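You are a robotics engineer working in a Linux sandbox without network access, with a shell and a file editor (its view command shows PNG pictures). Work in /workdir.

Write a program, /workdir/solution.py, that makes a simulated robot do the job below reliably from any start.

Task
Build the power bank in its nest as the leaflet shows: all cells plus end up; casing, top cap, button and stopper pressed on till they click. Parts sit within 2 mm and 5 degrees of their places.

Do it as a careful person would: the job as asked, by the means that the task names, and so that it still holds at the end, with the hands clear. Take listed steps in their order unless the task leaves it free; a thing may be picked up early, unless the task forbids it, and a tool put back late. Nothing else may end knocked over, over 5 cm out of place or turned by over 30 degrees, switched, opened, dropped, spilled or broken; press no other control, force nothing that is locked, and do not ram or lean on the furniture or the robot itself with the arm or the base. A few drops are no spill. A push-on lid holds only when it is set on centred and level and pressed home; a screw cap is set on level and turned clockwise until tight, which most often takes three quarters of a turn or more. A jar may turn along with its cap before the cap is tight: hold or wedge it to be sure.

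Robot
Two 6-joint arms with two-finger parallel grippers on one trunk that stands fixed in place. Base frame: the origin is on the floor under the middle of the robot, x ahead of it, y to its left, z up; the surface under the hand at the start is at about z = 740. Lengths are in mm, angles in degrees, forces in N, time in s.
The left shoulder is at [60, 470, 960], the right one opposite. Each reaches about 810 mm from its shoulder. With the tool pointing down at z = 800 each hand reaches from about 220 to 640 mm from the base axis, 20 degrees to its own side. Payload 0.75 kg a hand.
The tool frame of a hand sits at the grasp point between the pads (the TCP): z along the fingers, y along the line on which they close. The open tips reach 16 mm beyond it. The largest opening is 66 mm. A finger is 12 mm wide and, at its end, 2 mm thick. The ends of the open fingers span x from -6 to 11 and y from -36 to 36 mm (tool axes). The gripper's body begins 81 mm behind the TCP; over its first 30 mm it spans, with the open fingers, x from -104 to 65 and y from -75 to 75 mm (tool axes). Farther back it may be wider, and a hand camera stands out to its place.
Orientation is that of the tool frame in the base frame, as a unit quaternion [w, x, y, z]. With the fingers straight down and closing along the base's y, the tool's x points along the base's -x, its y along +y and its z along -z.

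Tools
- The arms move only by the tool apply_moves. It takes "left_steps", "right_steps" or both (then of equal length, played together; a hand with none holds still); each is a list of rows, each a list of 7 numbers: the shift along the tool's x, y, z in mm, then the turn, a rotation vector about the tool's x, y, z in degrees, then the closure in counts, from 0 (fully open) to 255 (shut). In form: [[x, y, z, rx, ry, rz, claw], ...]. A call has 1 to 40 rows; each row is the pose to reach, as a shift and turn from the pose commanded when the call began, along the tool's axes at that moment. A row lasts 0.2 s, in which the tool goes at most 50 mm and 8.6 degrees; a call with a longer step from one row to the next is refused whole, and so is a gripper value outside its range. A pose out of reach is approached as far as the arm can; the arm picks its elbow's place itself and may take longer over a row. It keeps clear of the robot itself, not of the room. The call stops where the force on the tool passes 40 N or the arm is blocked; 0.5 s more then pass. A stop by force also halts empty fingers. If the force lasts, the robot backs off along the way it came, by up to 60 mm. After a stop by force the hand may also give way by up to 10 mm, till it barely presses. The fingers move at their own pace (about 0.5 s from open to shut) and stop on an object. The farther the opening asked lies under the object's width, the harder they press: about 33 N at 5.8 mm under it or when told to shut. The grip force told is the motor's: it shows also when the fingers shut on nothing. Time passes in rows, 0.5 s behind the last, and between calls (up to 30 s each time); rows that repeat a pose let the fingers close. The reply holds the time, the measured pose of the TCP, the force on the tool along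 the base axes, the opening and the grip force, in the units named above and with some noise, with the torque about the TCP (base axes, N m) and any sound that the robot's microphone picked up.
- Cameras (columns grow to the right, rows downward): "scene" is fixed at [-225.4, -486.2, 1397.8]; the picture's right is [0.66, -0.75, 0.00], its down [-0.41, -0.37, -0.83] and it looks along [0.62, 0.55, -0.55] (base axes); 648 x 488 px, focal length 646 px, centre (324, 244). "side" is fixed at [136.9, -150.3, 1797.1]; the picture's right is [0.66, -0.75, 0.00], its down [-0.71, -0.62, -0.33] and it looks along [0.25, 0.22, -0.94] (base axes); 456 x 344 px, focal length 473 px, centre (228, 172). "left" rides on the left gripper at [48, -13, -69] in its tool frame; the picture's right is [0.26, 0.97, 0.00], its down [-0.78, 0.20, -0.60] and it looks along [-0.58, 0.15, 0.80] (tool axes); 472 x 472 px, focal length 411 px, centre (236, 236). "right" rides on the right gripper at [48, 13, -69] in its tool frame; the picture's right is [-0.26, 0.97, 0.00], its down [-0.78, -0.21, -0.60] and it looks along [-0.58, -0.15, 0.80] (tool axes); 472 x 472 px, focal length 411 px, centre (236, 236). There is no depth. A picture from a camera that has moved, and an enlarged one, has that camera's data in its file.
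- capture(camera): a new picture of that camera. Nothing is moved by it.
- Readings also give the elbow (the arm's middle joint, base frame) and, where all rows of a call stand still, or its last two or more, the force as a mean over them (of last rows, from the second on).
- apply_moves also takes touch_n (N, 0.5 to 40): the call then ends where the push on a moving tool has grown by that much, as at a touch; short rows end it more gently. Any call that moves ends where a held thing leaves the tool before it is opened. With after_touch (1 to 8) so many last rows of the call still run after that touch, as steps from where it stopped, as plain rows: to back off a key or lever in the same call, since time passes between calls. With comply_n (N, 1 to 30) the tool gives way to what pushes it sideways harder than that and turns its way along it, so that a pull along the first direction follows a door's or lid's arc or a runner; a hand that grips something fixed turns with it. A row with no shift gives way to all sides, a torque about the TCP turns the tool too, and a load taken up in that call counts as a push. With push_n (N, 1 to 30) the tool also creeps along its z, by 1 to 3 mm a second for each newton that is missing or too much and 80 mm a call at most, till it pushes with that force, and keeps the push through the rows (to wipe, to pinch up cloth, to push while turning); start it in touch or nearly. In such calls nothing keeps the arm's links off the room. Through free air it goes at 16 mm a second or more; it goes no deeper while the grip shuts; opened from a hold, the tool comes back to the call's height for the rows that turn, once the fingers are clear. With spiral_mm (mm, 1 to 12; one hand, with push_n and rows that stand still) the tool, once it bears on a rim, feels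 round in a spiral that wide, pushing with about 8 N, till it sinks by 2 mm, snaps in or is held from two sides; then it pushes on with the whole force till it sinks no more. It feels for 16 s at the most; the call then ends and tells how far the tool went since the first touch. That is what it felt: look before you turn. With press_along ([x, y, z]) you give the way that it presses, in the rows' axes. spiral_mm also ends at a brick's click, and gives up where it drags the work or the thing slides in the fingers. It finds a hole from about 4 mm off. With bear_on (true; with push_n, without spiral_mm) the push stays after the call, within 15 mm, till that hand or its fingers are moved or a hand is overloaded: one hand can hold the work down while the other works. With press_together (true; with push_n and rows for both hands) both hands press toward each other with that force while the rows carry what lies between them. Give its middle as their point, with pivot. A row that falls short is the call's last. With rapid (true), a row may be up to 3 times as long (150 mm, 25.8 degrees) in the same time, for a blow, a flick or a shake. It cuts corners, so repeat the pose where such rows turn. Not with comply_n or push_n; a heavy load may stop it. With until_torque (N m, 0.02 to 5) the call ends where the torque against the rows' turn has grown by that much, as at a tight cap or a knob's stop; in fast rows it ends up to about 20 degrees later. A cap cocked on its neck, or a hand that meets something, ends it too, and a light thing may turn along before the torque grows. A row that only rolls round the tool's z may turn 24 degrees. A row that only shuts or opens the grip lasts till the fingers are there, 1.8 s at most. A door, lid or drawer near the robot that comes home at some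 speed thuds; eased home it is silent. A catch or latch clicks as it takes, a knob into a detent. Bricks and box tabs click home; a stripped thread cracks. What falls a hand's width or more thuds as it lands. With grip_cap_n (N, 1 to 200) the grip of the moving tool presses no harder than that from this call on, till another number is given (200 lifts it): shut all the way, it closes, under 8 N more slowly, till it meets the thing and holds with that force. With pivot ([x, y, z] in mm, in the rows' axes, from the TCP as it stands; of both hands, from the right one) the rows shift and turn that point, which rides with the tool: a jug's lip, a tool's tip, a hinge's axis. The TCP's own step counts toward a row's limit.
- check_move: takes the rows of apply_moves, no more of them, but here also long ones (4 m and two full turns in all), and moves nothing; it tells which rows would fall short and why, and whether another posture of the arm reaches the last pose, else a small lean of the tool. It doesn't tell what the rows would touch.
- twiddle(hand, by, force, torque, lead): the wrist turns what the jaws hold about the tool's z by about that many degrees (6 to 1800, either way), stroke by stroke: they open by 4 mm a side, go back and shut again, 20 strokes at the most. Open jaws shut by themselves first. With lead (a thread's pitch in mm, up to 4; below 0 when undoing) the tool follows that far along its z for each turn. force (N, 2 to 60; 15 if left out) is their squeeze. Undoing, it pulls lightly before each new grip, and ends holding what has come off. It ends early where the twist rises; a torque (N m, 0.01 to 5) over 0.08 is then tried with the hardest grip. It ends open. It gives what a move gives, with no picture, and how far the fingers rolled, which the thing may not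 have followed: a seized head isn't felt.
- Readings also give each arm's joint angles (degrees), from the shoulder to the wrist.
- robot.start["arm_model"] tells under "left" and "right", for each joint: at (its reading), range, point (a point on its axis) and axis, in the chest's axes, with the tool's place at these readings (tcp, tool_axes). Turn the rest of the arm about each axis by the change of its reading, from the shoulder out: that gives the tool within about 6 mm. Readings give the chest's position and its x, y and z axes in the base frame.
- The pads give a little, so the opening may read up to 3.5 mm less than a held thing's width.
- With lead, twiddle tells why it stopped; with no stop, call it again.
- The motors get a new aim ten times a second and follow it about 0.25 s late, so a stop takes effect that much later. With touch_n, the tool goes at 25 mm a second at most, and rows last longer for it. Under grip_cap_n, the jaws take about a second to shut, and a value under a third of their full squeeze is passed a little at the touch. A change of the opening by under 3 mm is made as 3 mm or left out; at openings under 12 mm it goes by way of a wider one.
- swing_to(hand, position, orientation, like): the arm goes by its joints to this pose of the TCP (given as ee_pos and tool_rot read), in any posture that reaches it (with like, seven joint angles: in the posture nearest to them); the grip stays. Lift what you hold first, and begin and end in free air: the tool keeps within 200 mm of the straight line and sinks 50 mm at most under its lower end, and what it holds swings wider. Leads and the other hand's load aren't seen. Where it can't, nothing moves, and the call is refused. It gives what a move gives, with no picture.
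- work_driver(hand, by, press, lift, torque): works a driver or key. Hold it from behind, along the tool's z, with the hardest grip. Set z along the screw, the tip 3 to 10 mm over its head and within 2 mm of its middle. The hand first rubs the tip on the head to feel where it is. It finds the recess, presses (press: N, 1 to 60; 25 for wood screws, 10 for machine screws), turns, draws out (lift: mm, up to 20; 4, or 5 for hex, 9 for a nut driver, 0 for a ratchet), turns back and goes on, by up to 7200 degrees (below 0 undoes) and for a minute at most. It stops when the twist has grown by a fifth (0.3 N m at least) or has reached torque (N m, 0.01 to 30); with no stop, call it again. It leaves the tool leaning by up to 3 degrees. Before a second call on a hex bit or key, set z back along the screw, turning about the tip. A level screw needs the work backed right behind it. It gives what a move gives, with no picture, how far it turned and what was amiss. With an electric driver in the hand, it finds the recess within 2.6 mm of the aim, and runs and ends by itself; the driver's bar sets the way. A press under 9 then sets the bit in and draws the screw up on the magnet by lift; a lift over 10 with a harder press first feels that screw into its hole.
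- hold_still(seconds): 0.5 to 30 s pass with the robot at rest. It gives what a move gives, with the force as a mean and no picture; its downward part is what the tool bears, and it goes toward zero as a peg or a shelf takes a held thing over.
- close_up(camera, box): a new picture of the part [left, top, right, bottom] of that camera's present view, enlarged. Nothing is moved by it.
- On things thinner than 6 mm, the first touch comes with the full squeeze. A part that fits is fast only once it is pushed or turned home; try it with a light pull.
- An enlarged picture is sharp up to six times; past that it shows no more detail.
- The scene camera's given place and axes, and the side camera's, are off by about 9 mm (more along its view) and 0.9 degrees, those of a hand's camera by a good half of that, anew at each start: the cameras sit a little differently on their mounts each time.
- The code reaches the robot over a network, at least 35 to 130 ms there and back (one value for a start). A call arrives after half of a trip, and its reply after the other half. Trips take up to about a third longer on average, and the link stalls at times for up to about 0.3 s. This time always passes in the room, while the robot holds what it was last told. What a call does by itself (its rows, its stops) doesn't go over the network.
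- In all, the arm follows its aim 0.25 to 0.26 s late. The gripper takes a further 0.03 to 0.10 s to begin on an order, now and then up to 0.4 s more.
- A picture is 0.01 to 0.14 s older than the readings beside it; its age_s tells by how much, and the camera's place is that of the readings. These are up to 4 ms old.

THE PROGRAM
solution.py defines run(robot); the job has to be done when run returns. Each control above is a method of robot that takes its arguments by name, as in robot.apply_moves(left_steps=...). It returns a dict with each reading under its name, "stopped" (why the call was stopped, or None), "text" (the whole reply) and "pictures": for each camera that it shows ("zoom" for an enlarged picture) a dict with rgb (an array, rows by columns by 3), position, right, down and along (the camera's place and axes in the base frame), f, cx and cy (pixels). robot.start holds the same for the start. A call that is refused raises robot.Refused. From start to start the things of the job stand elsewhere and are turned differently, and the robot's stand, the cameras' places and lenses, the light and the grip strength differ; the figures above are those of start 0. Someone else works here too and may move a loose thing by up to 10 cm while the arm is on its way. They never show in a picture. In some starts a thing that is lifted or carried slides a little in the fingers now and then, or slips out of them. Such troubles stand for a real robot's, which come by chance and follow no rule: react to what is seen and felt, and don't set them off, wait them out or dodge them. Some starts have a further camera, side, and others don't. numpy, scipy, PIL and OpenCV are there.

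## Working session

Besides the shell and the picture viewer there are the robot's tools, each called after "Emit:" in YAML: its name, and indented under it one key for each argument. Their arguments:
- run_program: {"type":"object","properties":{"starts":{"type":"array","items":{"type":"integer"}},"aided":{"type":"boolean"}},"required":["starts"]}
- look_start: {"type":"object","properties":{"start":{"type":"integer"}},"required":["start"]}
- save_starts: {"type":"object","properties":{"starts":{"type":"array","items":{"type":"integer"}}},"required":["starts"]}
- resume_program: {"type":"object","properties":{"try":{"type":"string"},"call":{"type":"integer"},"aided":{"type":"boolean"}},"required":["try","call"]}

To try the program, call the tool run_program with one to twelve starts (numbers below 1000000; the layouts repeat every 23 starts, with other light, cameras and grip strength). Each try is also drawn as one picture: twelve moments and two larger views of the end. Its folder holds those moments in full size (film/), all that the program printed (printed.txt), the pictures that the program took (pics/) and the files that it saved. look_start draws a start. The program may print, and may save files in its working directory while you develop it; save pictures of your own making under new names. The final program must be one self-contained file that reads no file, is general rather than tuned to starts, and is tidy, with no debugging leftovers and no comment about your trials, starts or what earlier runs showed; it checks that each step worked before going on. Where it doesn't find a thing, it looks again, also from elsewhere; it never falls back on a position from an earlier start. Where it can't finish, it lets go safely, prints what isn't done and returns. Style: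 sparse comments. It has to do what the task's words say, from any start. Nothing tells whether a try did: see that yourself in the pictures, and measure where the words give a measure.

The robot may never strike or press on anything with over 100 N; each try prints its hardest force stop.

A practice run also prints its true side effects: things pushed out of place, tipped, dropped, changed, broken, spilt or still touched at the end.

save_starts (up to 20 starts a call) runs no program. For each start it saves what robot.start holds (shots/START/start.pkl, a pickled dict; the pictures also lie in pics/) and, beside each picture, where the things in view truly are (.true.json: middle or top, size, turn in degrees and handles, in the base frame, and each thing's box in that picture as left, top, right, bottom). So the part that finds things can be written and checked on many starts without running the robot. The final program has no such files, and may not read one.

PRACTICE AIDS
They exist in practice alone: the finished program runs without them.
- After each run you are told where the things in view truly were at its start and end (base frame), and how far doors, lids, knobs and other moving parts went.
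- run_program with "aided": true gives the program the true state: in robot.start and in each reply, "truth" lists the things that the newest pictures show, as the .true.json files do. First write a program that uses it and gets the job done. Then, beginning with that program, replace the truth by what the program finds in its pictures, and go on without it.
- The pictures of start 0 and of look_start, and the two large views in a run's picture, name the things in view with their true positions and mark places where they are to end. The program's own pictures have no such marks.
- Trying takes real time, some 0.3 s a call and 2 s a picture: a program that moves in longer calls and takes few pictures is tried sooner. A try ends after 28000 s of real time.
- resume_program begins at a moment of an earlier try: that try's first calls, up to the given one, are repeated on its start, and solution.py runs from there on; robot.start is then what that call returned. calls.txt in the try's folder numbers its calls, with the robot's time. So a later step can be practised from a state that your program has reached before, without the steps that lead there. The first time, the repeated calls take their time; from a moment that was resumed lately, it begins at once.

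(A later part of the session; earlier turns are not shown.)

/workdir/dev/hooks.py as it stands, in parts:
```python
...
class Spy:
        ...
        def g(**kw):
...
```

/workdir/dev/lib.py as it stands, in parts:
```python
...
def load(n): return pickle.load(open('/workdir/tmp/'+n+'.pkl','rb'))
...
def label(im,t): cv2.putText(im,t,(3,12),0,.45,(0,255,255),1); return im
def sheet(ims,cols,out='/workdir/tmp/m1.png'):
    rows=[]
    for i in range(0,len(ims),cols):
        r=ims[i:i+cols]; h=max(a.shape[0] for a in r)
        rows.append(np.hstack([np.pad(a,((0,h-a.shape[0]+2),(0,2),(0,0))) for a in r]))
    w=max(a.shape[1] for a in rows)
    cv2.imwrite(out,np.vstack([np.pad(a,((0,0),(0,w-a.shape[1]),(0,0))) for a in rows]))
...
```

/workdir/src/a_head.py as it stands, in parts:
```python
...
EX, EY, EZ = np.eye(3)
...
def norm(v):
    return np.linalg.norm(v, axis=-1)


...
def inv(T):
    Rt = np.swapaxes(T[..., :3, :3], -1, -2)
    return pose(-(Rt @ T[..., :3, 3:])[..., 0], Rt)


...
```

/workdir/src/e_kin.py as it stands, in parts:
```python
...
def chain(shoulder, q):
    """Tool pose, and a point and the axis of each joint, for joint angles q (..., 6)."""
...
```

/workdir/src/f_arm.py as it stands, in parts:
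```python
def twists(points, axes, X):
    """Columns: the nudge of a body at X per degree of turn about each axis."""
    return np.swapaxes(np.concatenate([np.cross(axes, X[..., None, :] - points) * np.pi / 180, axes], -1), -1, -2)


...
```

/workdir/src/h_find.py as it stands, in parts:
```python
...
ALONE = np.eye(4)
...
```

Emit:
run_program:
  starts: [3,13]
  aided: true

```text
start 3: the program ran to its end; ended at 251 s after 132 calls; force stops 0; side effects: none; picture: runs/026_start3/film.png
truly, at the start (base frame, mm): bottom cap middle [336.0, 118.0, 745.0], turned 103.0 degrees; green contact plate middle [393.0, 302.0, 754.0], turned -89.0 degrees; black cell holder middle [470.0, 335.0, 752.0], turned 95.0 degrees; round cell middle [332.0, 24.0, 772.0], turned -109.0 degrees; round cell middle [566.0, -83.0, 778.0], turned -88.0 degrees; round cell middle [647.0, -192.0, 772.0], turned -102.0 degrees; round cell middle [562.0, -264.0, 772.0], turned -143.0 degrees; round cell middle [497.0, -283.0, 772.0], turned -74.0 degrees; orange cell holder middle [415.0, 54.0, 748.0], turned -72.0 degrees; red contact plate middle [503.0, -125.0, 754.0], turned -88.0 degrees; control board middle [447.0, -128.0, 758.0], turned -88.0 degrees; outer casing middle [323.0, 277.0, 760.0], turned 105.0 degrees; top cap middle [387.0, -30.0, 751.0], turned -180.0 degrees; power button middle [448.0, -216.0, 752.0], turned -30.0 degrees; dust stopper middle [313.0, -289.0, 746.0], turned 78.0 degrees; cell mat middle [445.0, -128.0, 750.0], turned -88.0 degrees
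truly, at the end (base frame, mm): bottom cap middle [336.0, 118.0, 745.0], turned 103.0 degrees; green contact plate middle [393.0, 302.0, 754.0], turned -89.0 degrees; black cell holder middle [470.0, 335.0, 752.0], turned 95.0 degrees; round cell middle [332.0, 24.0, 772.0], turned -109.0 degrees; round cell middle [566.0, -83.0, 778.0], turned -88.0 degrees; round cell middle [647.0, -192.0, 772.0], turned -102.0 degrees; round cell middle [562.0, -264.0, 772.0], turned -143.0 degrees; round cell middle [497.0, -283.0, 772.0], turned -74.0 degrees; orange cell holder middle [415.0, 54.0, 748.0], turned -72.0 degrees; red contact plate middle [503.0, -125.0, 754.0], turned -88.0 degrees; control board middle [447.0, -128.0, 758.0], turned -88.0 degrees; outer casing middle [323.0, 277.0, 760.0], turned 105.0 degrees; top cap middle [387.0, -30.0, 751.0], turned -180.0 degrees; power button middle [448.0, -216.0, 752.0], turned -30.0 degrees; dust stopper middle [313.0, -289.0, 746.0], turned 78.0 degrees; narrow parts mat middle [454.0, 303.0, 746.0], turned -89.0 degrees

start 13: the program ran to its end; ended at 249 s after 130 calls; force stops 0; side effects: none; picture: runs/026_start13/film.png
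truly, at the start (base frame, mm): bottom cap middle [337.0, 148.0, 750.0], turned 111.0 degrees; green contact plate middle [393.0, 234.0, 754.0], turned -90.0 degrees; black cell holder middle [496.0, 219.0, 752.0], turned -46.0 degrees; round cell middle [572.0, -10.0, 772.0], turned -106.0 degrees; round cell middle [422.0, -156.0, 778.0], turned -12.0 degrees; round cell middle [572.0, -245.0, 778.0], turned -90.0 degrees; round cell middle [650.0, -275.0, 772.0], turned 21.0 degrees; round cell middle [530.0, -323.0, 778.0], turned 89.0 degrees; orange cell holder middle [344.0, -23.0, 748.0], turned 161.0 degrees; red contact plate middle [508.0, -245.0, 754.0], turned -90.0 degrees; control board middle [452.0, -245.0, 758.0], turned -90.0 degrees; outer casing middle [576.0, 234.0, 787.0], turned -90.0 degrees; top cap middle [596.0, -414.0, 745.0], turned 46.0 degrees; dust stopper middle [404.0, -344.0, 752.0], turned 179.0 degrees; cell mat middle [450.0, -245.0, 750.0], turned -90.0 degrees; narrow parts mat middle [454.0, 234.0, 746.0], turned -90.0 degrees
truly, at the end (base frame, mm): bottom cap middle [337.0, 148.0, 750.0], turned 111.0 degrees; green contact plate middle [393.0, 234.0, 754.0], turned -90.0 degrees; black cell holder middle [496.0, 219.0, 752.0], turned -46.0 degrees; round cell middle [572.0, -10.0, 772.0], turned -106.0 degrees; round cell middle [422.0, -156.0, 778.0], turned -12.0 degrees; round cell middle [572.0, -245.0, 778.0], turned -90.0 degrees; round cell middle [650.0, -275.0, 772.0], turned 21.0 degrees; round cell middle [530.0, -323.0, 778.0], turned 89.0 degrees; orange cell holder middle [344.0, -23.0, 748.0], turned 161.0 degrees; red contact plate middle [508.0, -245.0, 754.0], turned -90.0 degrees; control board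 middle [452.0, -245.0, 758.0], turned -90.0 degrees; outer casing middle [576.0, 234.0, 787.0], turned -90.0 degrees; top cap middle [596.0, -414.0, 745.0], turned 46.0 degrees; power button middle [350.0, -162.0, 752.0], turned -20.0 degrees; dust stopper middle [404.0, -344.0, 752.0], turned 179.0 degrees; narrow parts mat middle [454.0, 234.0, 746.0], turned -90.0 degrees
```

```bash
cd /workdir/dev && head -30 ../runs/026_start3/log.txt | cut -c1-200 | head -24; cat > t36.py <<'E'
from lib import *
for s in (3,13):
  S=pickle.load(open('/workdir/runs/026_start%d/sends.pkl'%s,'rb'))
  for name,side in(('left',1),('right',-1)):
    D=[d for d in S if d[1]==name and len(d[4])<=8]; sh=np.array([60,470*side,960.])
    q0=np.array([d[2] for d in D]); a=np.array([d[4][-1] for d in D]); q=np.array([d[5] for d in D]); n=np.array([len(d[4]) for d in D])
    e=a-q; sg=np.sign(a-np.array([d[3] for d in D])); T,p,ax=chain(sh,a); J=twists(p,ax,T[:,:3,3]); Ji=np.linalg.inv(J)
    W=np.concatenate([np.broadcast_to(np.eye(6,3),(len(a),6,3)),twists(np.array([340,170*side,1030.]),np.broadcast_to(np.eye(3),(len(a),3,3)),T[:,:3,3])],-1); G=Ji@W
    moved=np.abs(q-q0)>.15
    for useE in (0,1):
        A=np.concatenate([np.broadcast_to(np.eye(6),(len(a),6,6)),sg[:,:,None]*np.eye(6)]+[-G]*useE,-1); w=1/np.array([.1,.3,.3,.1,.1,.1])
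        x=np.linalg.lstsq((A*w[:,None])[moved],(e*w)[moved],rcond=None)[0]; r=e-A@x
        print(s,name,'sag',x[:6],'slack',x[6:12],'E',x[12:],'sd',np.array([r[moved[:,i],i].std() for i in range(6)]),moved.mean(0))
E
timeout 100 python3 t36.py
```

```text
   1 t2/2 l n0 [251.3, 429.2, 987.5] F [4.0, -1.1, 1.5] w 66.1 0.1 {'hand': 'left', 'position': [249.99999999999991, 430.0, 990.0000000000001], 'orientation': [np.float64(2.5846632326302555e-18), np.f
   1 t2/2 r n0 [323.1, -145.4, 1055.2] F [-1.0, -1.8, -1.1] w 66.1 0.0 {'hand': 'left', 'position': [249.99999999999991, 430.0, 990.0000000000001], 'orientation': [np.float64(2.5846632326302555e-18), 
[1] time: 2.0
left_ee_pos: [251.3, 429.2, 987.5]
left_tool_rot: [-0.009, 0.001, 1.0, 0.003]
left_contact_force: [4.0, -1.1, 1.5]
left_ft_torque: [0.07, 0.13, -0.01]
left_grip_width: 66.1
left_gripper_force: 0.1
left_joint angles: [12.1, -29.1, 0.0, 131.4, -0.1, 78.8, 12.0]
left_elbow: [-32.0, 490.0, 1251.0]
right_ee_pos: [323.1, -145.4, 1055.2]
right_tool_rot: [-0.003, -0.001, 1.0, -0.004]
right_contact_force: [-1.0, -1.8, -1.1]
right_ft_torque: [0.04, -0.06, 0.01]
right_grip_width: 66.1
right_gripper_force: 0.0
right_joint angles: [51.0, 12.0, 0.0, 75.4, 0.0, 93.3, 50.9]
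right_elbow: [136.2, -375.9, 1241.1]
chest position: [-0.2, 0.0, 959.8]
chest axes: [[1.0, 0.0001, 0.0], [-0.0001, 1.0, 0.0], [0.0, 0.0, 1.0]] [ 0.23 -1.22  0.33 -0.09 -0.2   0.12]
   2 t4/4 l n0 [250.3, 429.4, 986.9] F [4.3, -1.7, 1.7] w 66.1 0.0 {'hand': 'right', 'position': [249.99999999999991, -430.0, 990.0000000000001], 'orientation': [np.float64(2.5846632326302555e-18), np
   2 t4/4 r n0 [250.4, -428.8, 986.9] F [2.5, 1.1, 1.0] w 66.1 0.1 {'hand': 'right', 'position': [249.99999999999991, -430.0, 990.0000000000001], 'orientation': [np.float64(2.5846632326302555e-18), np
[2] time: 3.9
3 left sag [-0.01 -1.33 -0.27 -0.05 -0.07 -0.04] slack [0.19 1.15 0.45 0.17 0.19 0.2 ] E [] sd [0.09 0.28 0.24 0.13 0.22 0.16] [0.99 0.88 0.98 1.   1.   1.  ]
3 left sag [-0.03 -1.21 -0.38  0.    0.06 -0.02] slack [0.19 1.14 0.46 0.16 0.19 0.21] E [ 0.06 -0.04 -0.39  0.11  0.12 -0.07] sd [0.09 0.26 0.23 0.12 0.22 0.17] [0.99 0.88 0.98 1.   1.   1.  ]
3 right sag [ 0.02 -1.23 -0.21  0.05 -0.05  0.  ] slack [0.13 1.02 0.3  0.18 0.2  0.21] E [] sd [0.1  0.33 0.24 0.14 0.21 0.18] [1.   0.86 1.   1.   0.99 1.  ]
3 right sag [ 0.02 -1.18 -0.33  0.15  0.03  0.05] slack [0.13 1.02 0.31 0.18 0.2  0.21] E [ 0.36  0.4   0.39  0.07  0.05 -0.07] sd [0.1  0.33 0.23 0.14 0.2  0.18] [1.   0.86 1.   1.   0.99 1.  ]
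13 left sag [-0.21 -0.29 -0.09  0.68  0.04 -0.39] slack [0.16 0.98 0.38 0.21 0.26 0.28] E [] sd [0.12 0.27 0.23 0.26 0.19 0.23] [0.99 0.9  0.99 1.   0.99 1.  ]
13 left sag [-0.07 -1.2  -0.33  0.08  0.13 -0.04] slack [0.17 0.98 0.39 0.21 0.26 0.25] E [-0.48  0.54  8.82 -1.04 -0.74 -0.05] sd [0.08 0.25 0.21 0.14 0.17 0.15] [0.99 0.9  0.99 1.   0.99 1.  ]
13 right sag [ 0.08 -0.34  0.07 -0.11 -0.02  0.11] slack [0.14 0.92 0.38 0.19 0.21 0.15] E [] sd [0.13 0.32 0.31 0.28 0.23 0.25] [1.   0.83 1.   1.   0.99 1.  ]
13 right sag [ 0.03 -1.14 -0.21  0.06  0.03  0.  ] slack [0.14 0.92 0.4  0.18 0.22 0.17] E [-0.15 -0.17  7.09  0.62 -0.9   0.  ] sd [0.1  0.3  0.27 0.13 0.21 0.18] [1.   0.83 1.   1.   0.99 1.  ]
```

```bash
cd /workdir
cd dev; cat > t37.py <<'E'
from lib import *
import matplotlib; matplotlib.use('Agg'); import matplotlib.pyplot as P
S=pickle.load(open('/workdir/runs/026_start3/sends.pkl','rb')); D=[d for d in S if len(d[4])<=8]
q0=np.array([d[2] for d in D]); a=np.array([d[4][-1] for d in D]); q=np.array([d[5] for d in D]); n=np.array([len(d[4]) for d in D]); da=a-np.array([d[3] for d in D]); e=a-q
f,A=P.subplots(4,3,figsize=(15,13)); A=A.ravel()
for i in range(6):
    A[i].scatter(da[:,i]/n/.2,e[:,i],c=np.log(n),s=9); A[i].set_title('e vs speed %d'%i); A[i].grid()
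    A[6+i].scatter(q[:,i]-q0[:,i],e[:,i],c=np.log(n),s=9); A[6+i].set_title('e vs moved %d'%i); A[6+i].grid()
P.tight_layout(); P.savefig('/workdir/tmp/m1.png',dpi=90)
E
timeout 100 python3 t37.py
```

```text
Traceback (most recent call last):
  File "/workdir/dev/t37.py", line 2, in <module>
    import matplotlib; matplotlib.use('Agg'); import matplotlib.pyplot as P
    ^^^^^^^^^^^^^^^^^
ModuleNotFoundError: No module named 'matplotlib'
```

View /workdir/tmp/m1.png

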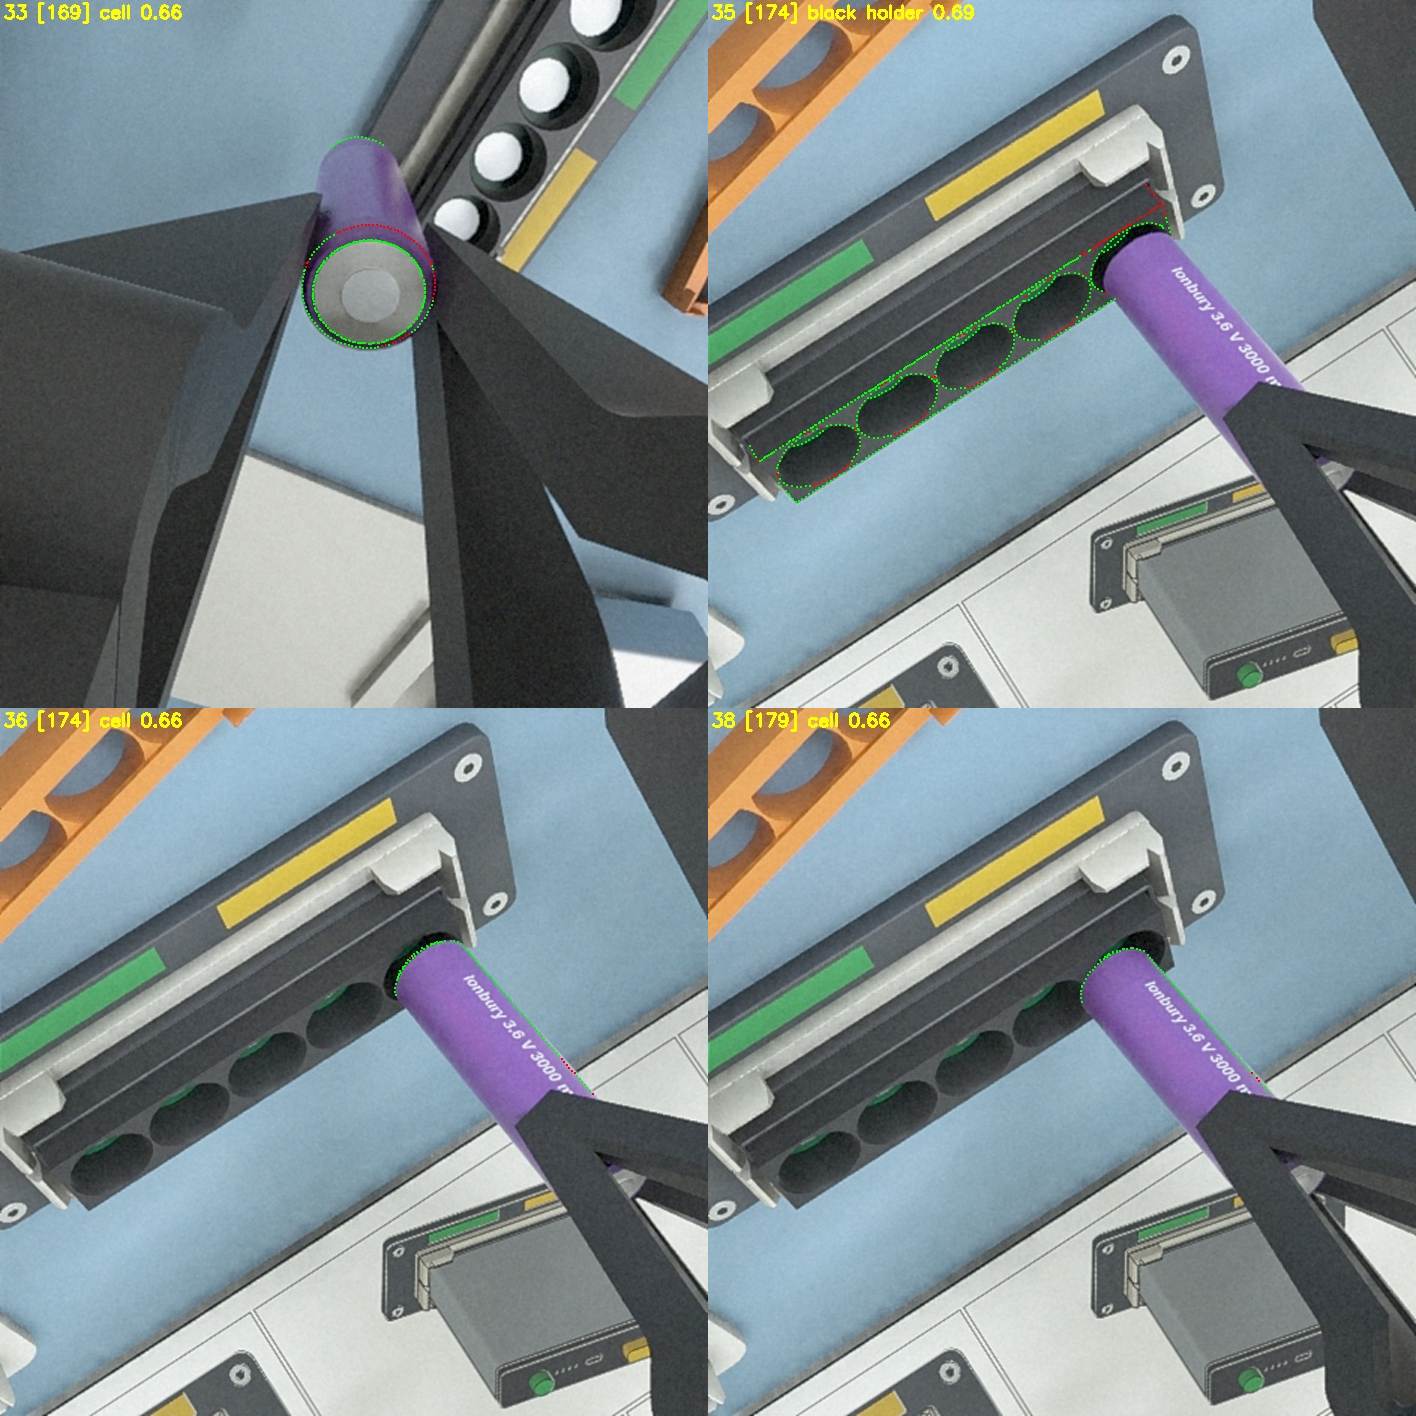

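```bash
cd /workdir/dev; cat > t37.py <<'E'
from lib import *
S=pickle.load(open('/workdir/runs/026_start3/sends.pkl','rb')); D=[d for d in S if len(d[4])<=8]
q0=np.array([d[2] for d in D]); a=np.array([d[4][-1] for d in D]); q=np.array([d[5] for d in D]); n=np.array([len(d[4]) for d in D]); a0=np.array([d[3] for d in D]); da=a-a0; e=a-q; side=np.array([d[1]=='left' for d in D])
T,p,ax=chain(np.zeros(3),q); rad=lambda X:norm(X[...,:2])
fore=(p[:,2]+p[:,3])/2; hand=(p[:,3]+T[:,:3,3])/2
lev=lambda X,i:np.sum(np.cross(ax[:,i],X-p[:,i])*-EZ,1)/1000
for i in range(6):
    m=np.abs(q-q0)[:,i]>.15; s=np.sign(da[:,i]); v=da[:,i]/n/.2; g=lev(hand,i)+(lev(fore,i) if i<3 else 0)+(lev(p[:,2],i)/2 if i<2 else 0)
    prev=np.sign((a0-q0)[:,i]-np.mean(e[:,i]))*s
    F={'1':s*0+1,'s':s,'v':v,'g':g,'gs':g*s,'prev':prev*s,'moved':(q-q0)[:,i],'side':s*(side-.5)}
    A=np.array(list(F.values())).T; x=np.linalg.lstsq(A[m],e[m,i],rcond=None)[0]; r=(e[:,i]-A@x)[m]
    print(i,dict(zip(F,x.round(2).tolist())),'sd',r.std().round(2),'g',g.mean().round(2),g.std().round(2)); print('   hist of r*s',np.histogram(r*s[m],np.arange(-.7,.71,.1))[0], 'e*s sorted',np.percentile(((e[:,i]-x[0]-x[3]*g)*s)[m],[1,10,30,50,70,90,99]))
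    F[i]=r
R=np.array([e[:,i]-np.polyval(np.polyfit(np.sign(da[:,i]),e[:,i],1),np.sign(da[:,i])) for i in range(6)]); print(np.corrcoef(R))
print('lag',[np.corrcoef(R[i,:-2],R[i,2:])[0,1].round(2) for i in range(6)])
print('speed',[[(R[i]*np.sign(da[:,i]))[n==k].mean().round(2) for k in(2,4,8)] for i in range(6)],[[(R[i])[n==k].std().round(2) for k in(2,4,8)] for i in range(6)])
E
timeout 100 python3 t37.py | sed 's/np.float64//g'
```

```text
0 {'1': 0.0, 's': 0.15, 'v': 0.0, 'g': 0.0, 'gs': 0.0, 'prev': 0.01, 'moved': -0.0, 'side': 0.06} sd 0.1 g 0.0 0.0
   hist of r*s [ 0  0  0  1  6 23 83 77 30  4  0  0  0  0] e*s sorted [-0.09  0.04  0.11  0.17  0.21  0.28  0.37]
1 {'1': -0.21, 's': 0.65, 'v': 0.01, 'g': -1.35, 'gs': 0.58, 'prev': 0.02, 'moved': -0.01, 'side': 0.02} sd 0.18 g 0.82 0.18
   hist of r*s [ 2  2  2  2 15 23 46 48 37 14  2  2  1  0] e*s sorted [0.57 0.89 1.03 1.14 1.24 1.44 1.61]
2 {'1': -0.38, 's': 0.73, 'v': 0.0, 'g': 0.34, 'gs': -0.9, 'prev': 0.02, 'moved': -0.0, 'side': 0.15} sd 0.24 g 0.4 0.03
   hist of r*s [ 2  4  4  8 17 27 42 44 29 24 10  8  2  0] e*s sorted [-0.38  0.09  0.26  0.37  0.5   0.68  0.86]
3 {'1': 0.0, 's': 0.17, 'v': -0.0, 'g': -3.6, 'gs': 0.2, 'prev': 0.01, 'moved': -0.0, 'side': -0.03} sd 0.12 g 0.0 0.02
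   hist of r*s [ 0  0  0  3  7 39 59 73 32 10  2  0  0  0] e*s sorted [-0.12 -0.    0.09  0.17  0.23  0.32  0.46]
4 {'1': -0.11, 's': 0.16, 'v': 0.02, 'g': -3.18, 'gs': -0.28, 'prev': -0.0, 'moved': -0.02, 'side': -0.01} sd 0.21 g -0.02 0.02
   hist of r*s [ 2  0  4 10 23 30 39 44 34 18 16  3  1  0] e*s sorted [-0.29 -0.08  0.07  0.19  0.29  0.49  0.64]
5 {'1': -0.02, 's': 0.17, 'v': 0.01, 'g': -0.0, 'gs': 0.0, 'prev': 0.01, 'moved': -0.01, 'side': -0.0} sd 0.17 g -0.0 0.0
   hist of r*s [ 0  2  2  6 15 33 49 58 31 25  3  1  0  0] e*s sorted [-0.24  0.01  0.12  0.22  0.29  0.43  0.61]
[[ 1.    0.05 -0.07 -0.4   0.08  0.59]
 [ 0.05  1.   -0.4  -0.01  0.35  0.07]
 [-0.07 -0.4   1.    0.11 -0.74 -0.08]
 [-0.4  -0.01  0.11  1.   -0.02 -0.2 ]
 [ 0.08  0.35 -0.74 -0.02  1.    0.12]
 [ 0.59  0.07 -0.08 -0.2   0.12  1.  ]]
lag [(0.02), (0.49), (0.27), (0.22), (0.08), (0.04)]
speed [[(-0.01), (-0.0), (-0.0)], [(0.01), (0.06), (-0.11)], [(0.02), (0.02), (-0.04)], [(-0.0), (0.0), (-0.0)], [(0.02), (-0.01), (0.0)], [(-0.01), (0.02), (-0.02)]] [[(0.1), (0.09), (0.11)], [(0.36), (0.32), (0.34)], [(0.26), (0.23), (0.24)], [(0.14), (0.13), (0.17)], [(0.21), (0.21), (0.23)], [(0.19), (0.16), (0.15)]]
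```

```bash
cd /workdir/dev; cat > t38.py <<'E'
from lib import *
S=pickle.load(open('/workdir/runs/026_start3/sends.pkl','rb')); D=[d for d in S if len(d[4])<=8]
q0=np.array([d[2] for d in D]); a=np.array([d[4][-1] for d in D]); q=np.array([d[5] for d in D]); n=np.array([len(d[4]) for d in D]); a0=np.array([d[3] for d in D]); da=a-a0; e=a-q; side=np.array([1 if d[1]=='left' else -1 for d in D])
sh=np.c_[60+0*side,470*side,960+0*side].astype(float)
T,p,ax=chain(np.zeros(3),q); fore=(p[:,2]+p[:,3])/2; hand=(p[:,3]+T[:,:3,3])/2
lev=lambda X,i:np.sum(np.cross(ax[:,i],X-p[:,i])*-EZ,1)/1000
R=np.zeros_like(e); ok=(np.abs(q-q0)>.15).all(1)
for i in range(6):
    s=np.sign(da[:,i]); g=lev(hand,i)+(lev(fore,i) if i<3 else 0)+(lev(p[:,2],i)/2 if i<2 else 0); A=np.c_[s*0+1,s,g,g*s,s*side]; R[:,i]=e[:,i]-A@np.linalg.lstsq(A[ok],e[ok,i],rcond=None)[0]
J=twists(p,ax,T[:,:3,3]); C=(J@R[...,None])[...,0]; print('cart sd',C[ok].std(0)); print(np.corrcoef(C[ok].T))
Jw=twists(p,ax,p[:,3]); Cw=(Jw@R[...,None])[...,0]; print('at wrist sd',Cw[ok].std(0))
for k in range(6): print(k,np.percentile(C[ok,k],[1,5,20,40,60,80,95,99]))
Ta=chain(np.zeros(3),a)[0]; P=Ta[:,:3,3]+sh; T0=chain(np.zeros(3),a0)[0]; Dl=inv(T0)@Ta; Ct=np.einsum('nji,nj->ni',T0[:,:3,:3],C[:,:3])
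def scan(name,X,Y):
    best=max(((abs(np.mean(Y[ok]/Y[ok].std()*np.exp(2j*np.pi*X[ok]/g))),g) for g in np.geomspace(.3,8,6000))); print(name,np.round(best,3))
for k in range(3): scan('abs%d'%k,P[:,k],C[:,k]); scan('rel%d'%k,Dl[:,k,3],Ct[:,k])
dP=Ta[:,:3,3]-T0[:,:3,3]; print('vs dP',[np.corrcoef(dP[ok,k],C[ok,k])[0,1].round(2) for k in range(3)])
print('lag',[np.corrcoef(C[:-2,k],C[2:,k])[0,1].round(2) for k in range(6)],'arms',[np.corrcoef(C[0::2,k],C[1::2,k])[0,1].round(2) for k in range(6)])
print('size vs |dP|',[ (lo,C[ok&(norm(dP)>lo)&(norm(dP)<=hi),:3].std().round(2)) for lo,hi in((0,20),(20,30),(30,40),(40,99))])
E
timeout 100 python3 t38.py | sed 's/np.float64//g'
```

```text
cart sd [0.64 0.59 1.07 0.14 0.17 0.13]
[[ 1.   -0.07  0.18 -0.12 -0.27  0.04]
 [-0.07  1.    0.07  0.19  0.02 -0.06]
 [ 0.18  0.07  1.    0.16 -0.54  0.01]
 [-0.12  0.19  0.16  1.   -0.08 -0.  ]
 [-0.27  0.02 -0.54 -0.08  1.   -0.08]
 [ 0.04 -0.06  0.01 -0.   -0.08  1.  ]]
at wrist sd [0.74 0.68 1.13 0.14 0.17 0.13]
0 [-1.77 -1.16 -0.59 -0.24  0.09  0.39  0.94  1.28]
1 [-1.3  -1.07 -0.55 -0.26  0.15  0.45  0.89  1.21]
2 [-4.14 -1.23 -0.59 -0.07  0.26  0.73  1.36  2.42]
3 [-0.3  -0.2  -0.12 -0.03  0.04  0.1   0.24  0.36]
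4 [-0.35 -0.25 -0.12 -0.02  0.05  0.14  0.29  0.5 ]
5 [-0.32 -0.21 -0.12 -0.02  0.04  0.13  0.2   0.25]
abs0 [0.19 0.9 ]
rel0 [0.19 0.33]
abs1 [0.21 1.87]
rel1 [0.23 0.43]
abs2 [0.18 0.33]
rel2 [0.19 0.93]
vs dP [(0.22), (0.08), (-0.02)]Traceback (most recent call last):
  File "/workdir/dev/t38.py", line 18, in <module>
    print('lag',[np.corrcoef(C[:-2,k],C[2:,k])[0,1].round(2) for k in range(6)],'arms',[np.corrcoef(C[0::2,k],C[1::2,k])[0,1].round(2) for k in range(6)])
                                                                                        ~~~~~~~~~~~^^^^^^^^^^^^^^^^^^^^^
    c = cov(x, y, rowvar, dtype=dtype)
    X = np.concatenate((X, y), axis=0)
ValueError: all the input array dimensions except for the concatenation axis must match exactly, but along dimension 1, the array at index 0 has size 113 and the array at index 1 has size 112
```

```bash
cd /workdir
cd dev; cat > t39.py <<'E'
from lib import *
S=pickle.load(open('/workdir/runs/026_start3/sends.pkl','rb'))
for nm,D in (('small',[d for d in S if len(d[4])<=8]),('big',[d for d in S if len(d[4])>8])):
  q0=np.array([d[2] for d in D]); a=np.array([d[4][-1] for d in D]); q=np.array([d[5] for d in D]); da=a-np.array([d[4][-2] for d in D]); e=a-q
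  T,p,ax=chain(np.zeros(3),q); G=-twists(p,ax,(p[:,3]+T[:,:3,3])/2)[:,2]*180/np.pi/1000
  for i in range(6):
    m=np.abs(q-q0)[:,i]>.15; s=np.sign(da[:,i]); g=G[:,i]; A=np.c_[s*0+1,s,g,g*s] if i==1 else np.c_[s*0+1,s,g]; x=np.linalg.lstsq(A[m],e[m,i],rcond=1e-3)[0]
    print(nm,i,x,(e[:,i]-A@x)[m].std().round(2),g.min().round(2),g.max().round(2))
E
timeout 100 python3 t39.py
```

```text
small 0 [0.   0.16 0.  ] 0.1 -0.0 -0.0
small 1 [ 0.08  0.48 -3.22  1.5 ] 0.18 0.23 0.57
small 2 [-0.39  0.37  0.55] 0.25 0.19 0.31
small 3 [ 0.    0.16 -3.65] 0.12 -0.04 0.05
small 4 [-0.11  0.19 -3.07] 0.21 -0.07 0.02
small 5 [-0.02  0.21  0.  ] 0.17 -0.0 0.0
big 0 [0.01 0.17 0.  ] 0.1 0.0 0.0
big 1 [ 0.12  0.83 -3.2   0.65] 0.2 0.24 0.54
big 2 [-0.89  0.41  2.1 ] 0.33 0.23 0.31
big 3 [-0.02  0.11 -6.8 ] 0.11 -0.04 0.05
big 4 [-0.13  0.15 -5.91] 0.21 -0.05 0.01
big 5 [-0.   0.3  0. ] 0.19 -0.0 0.0
```

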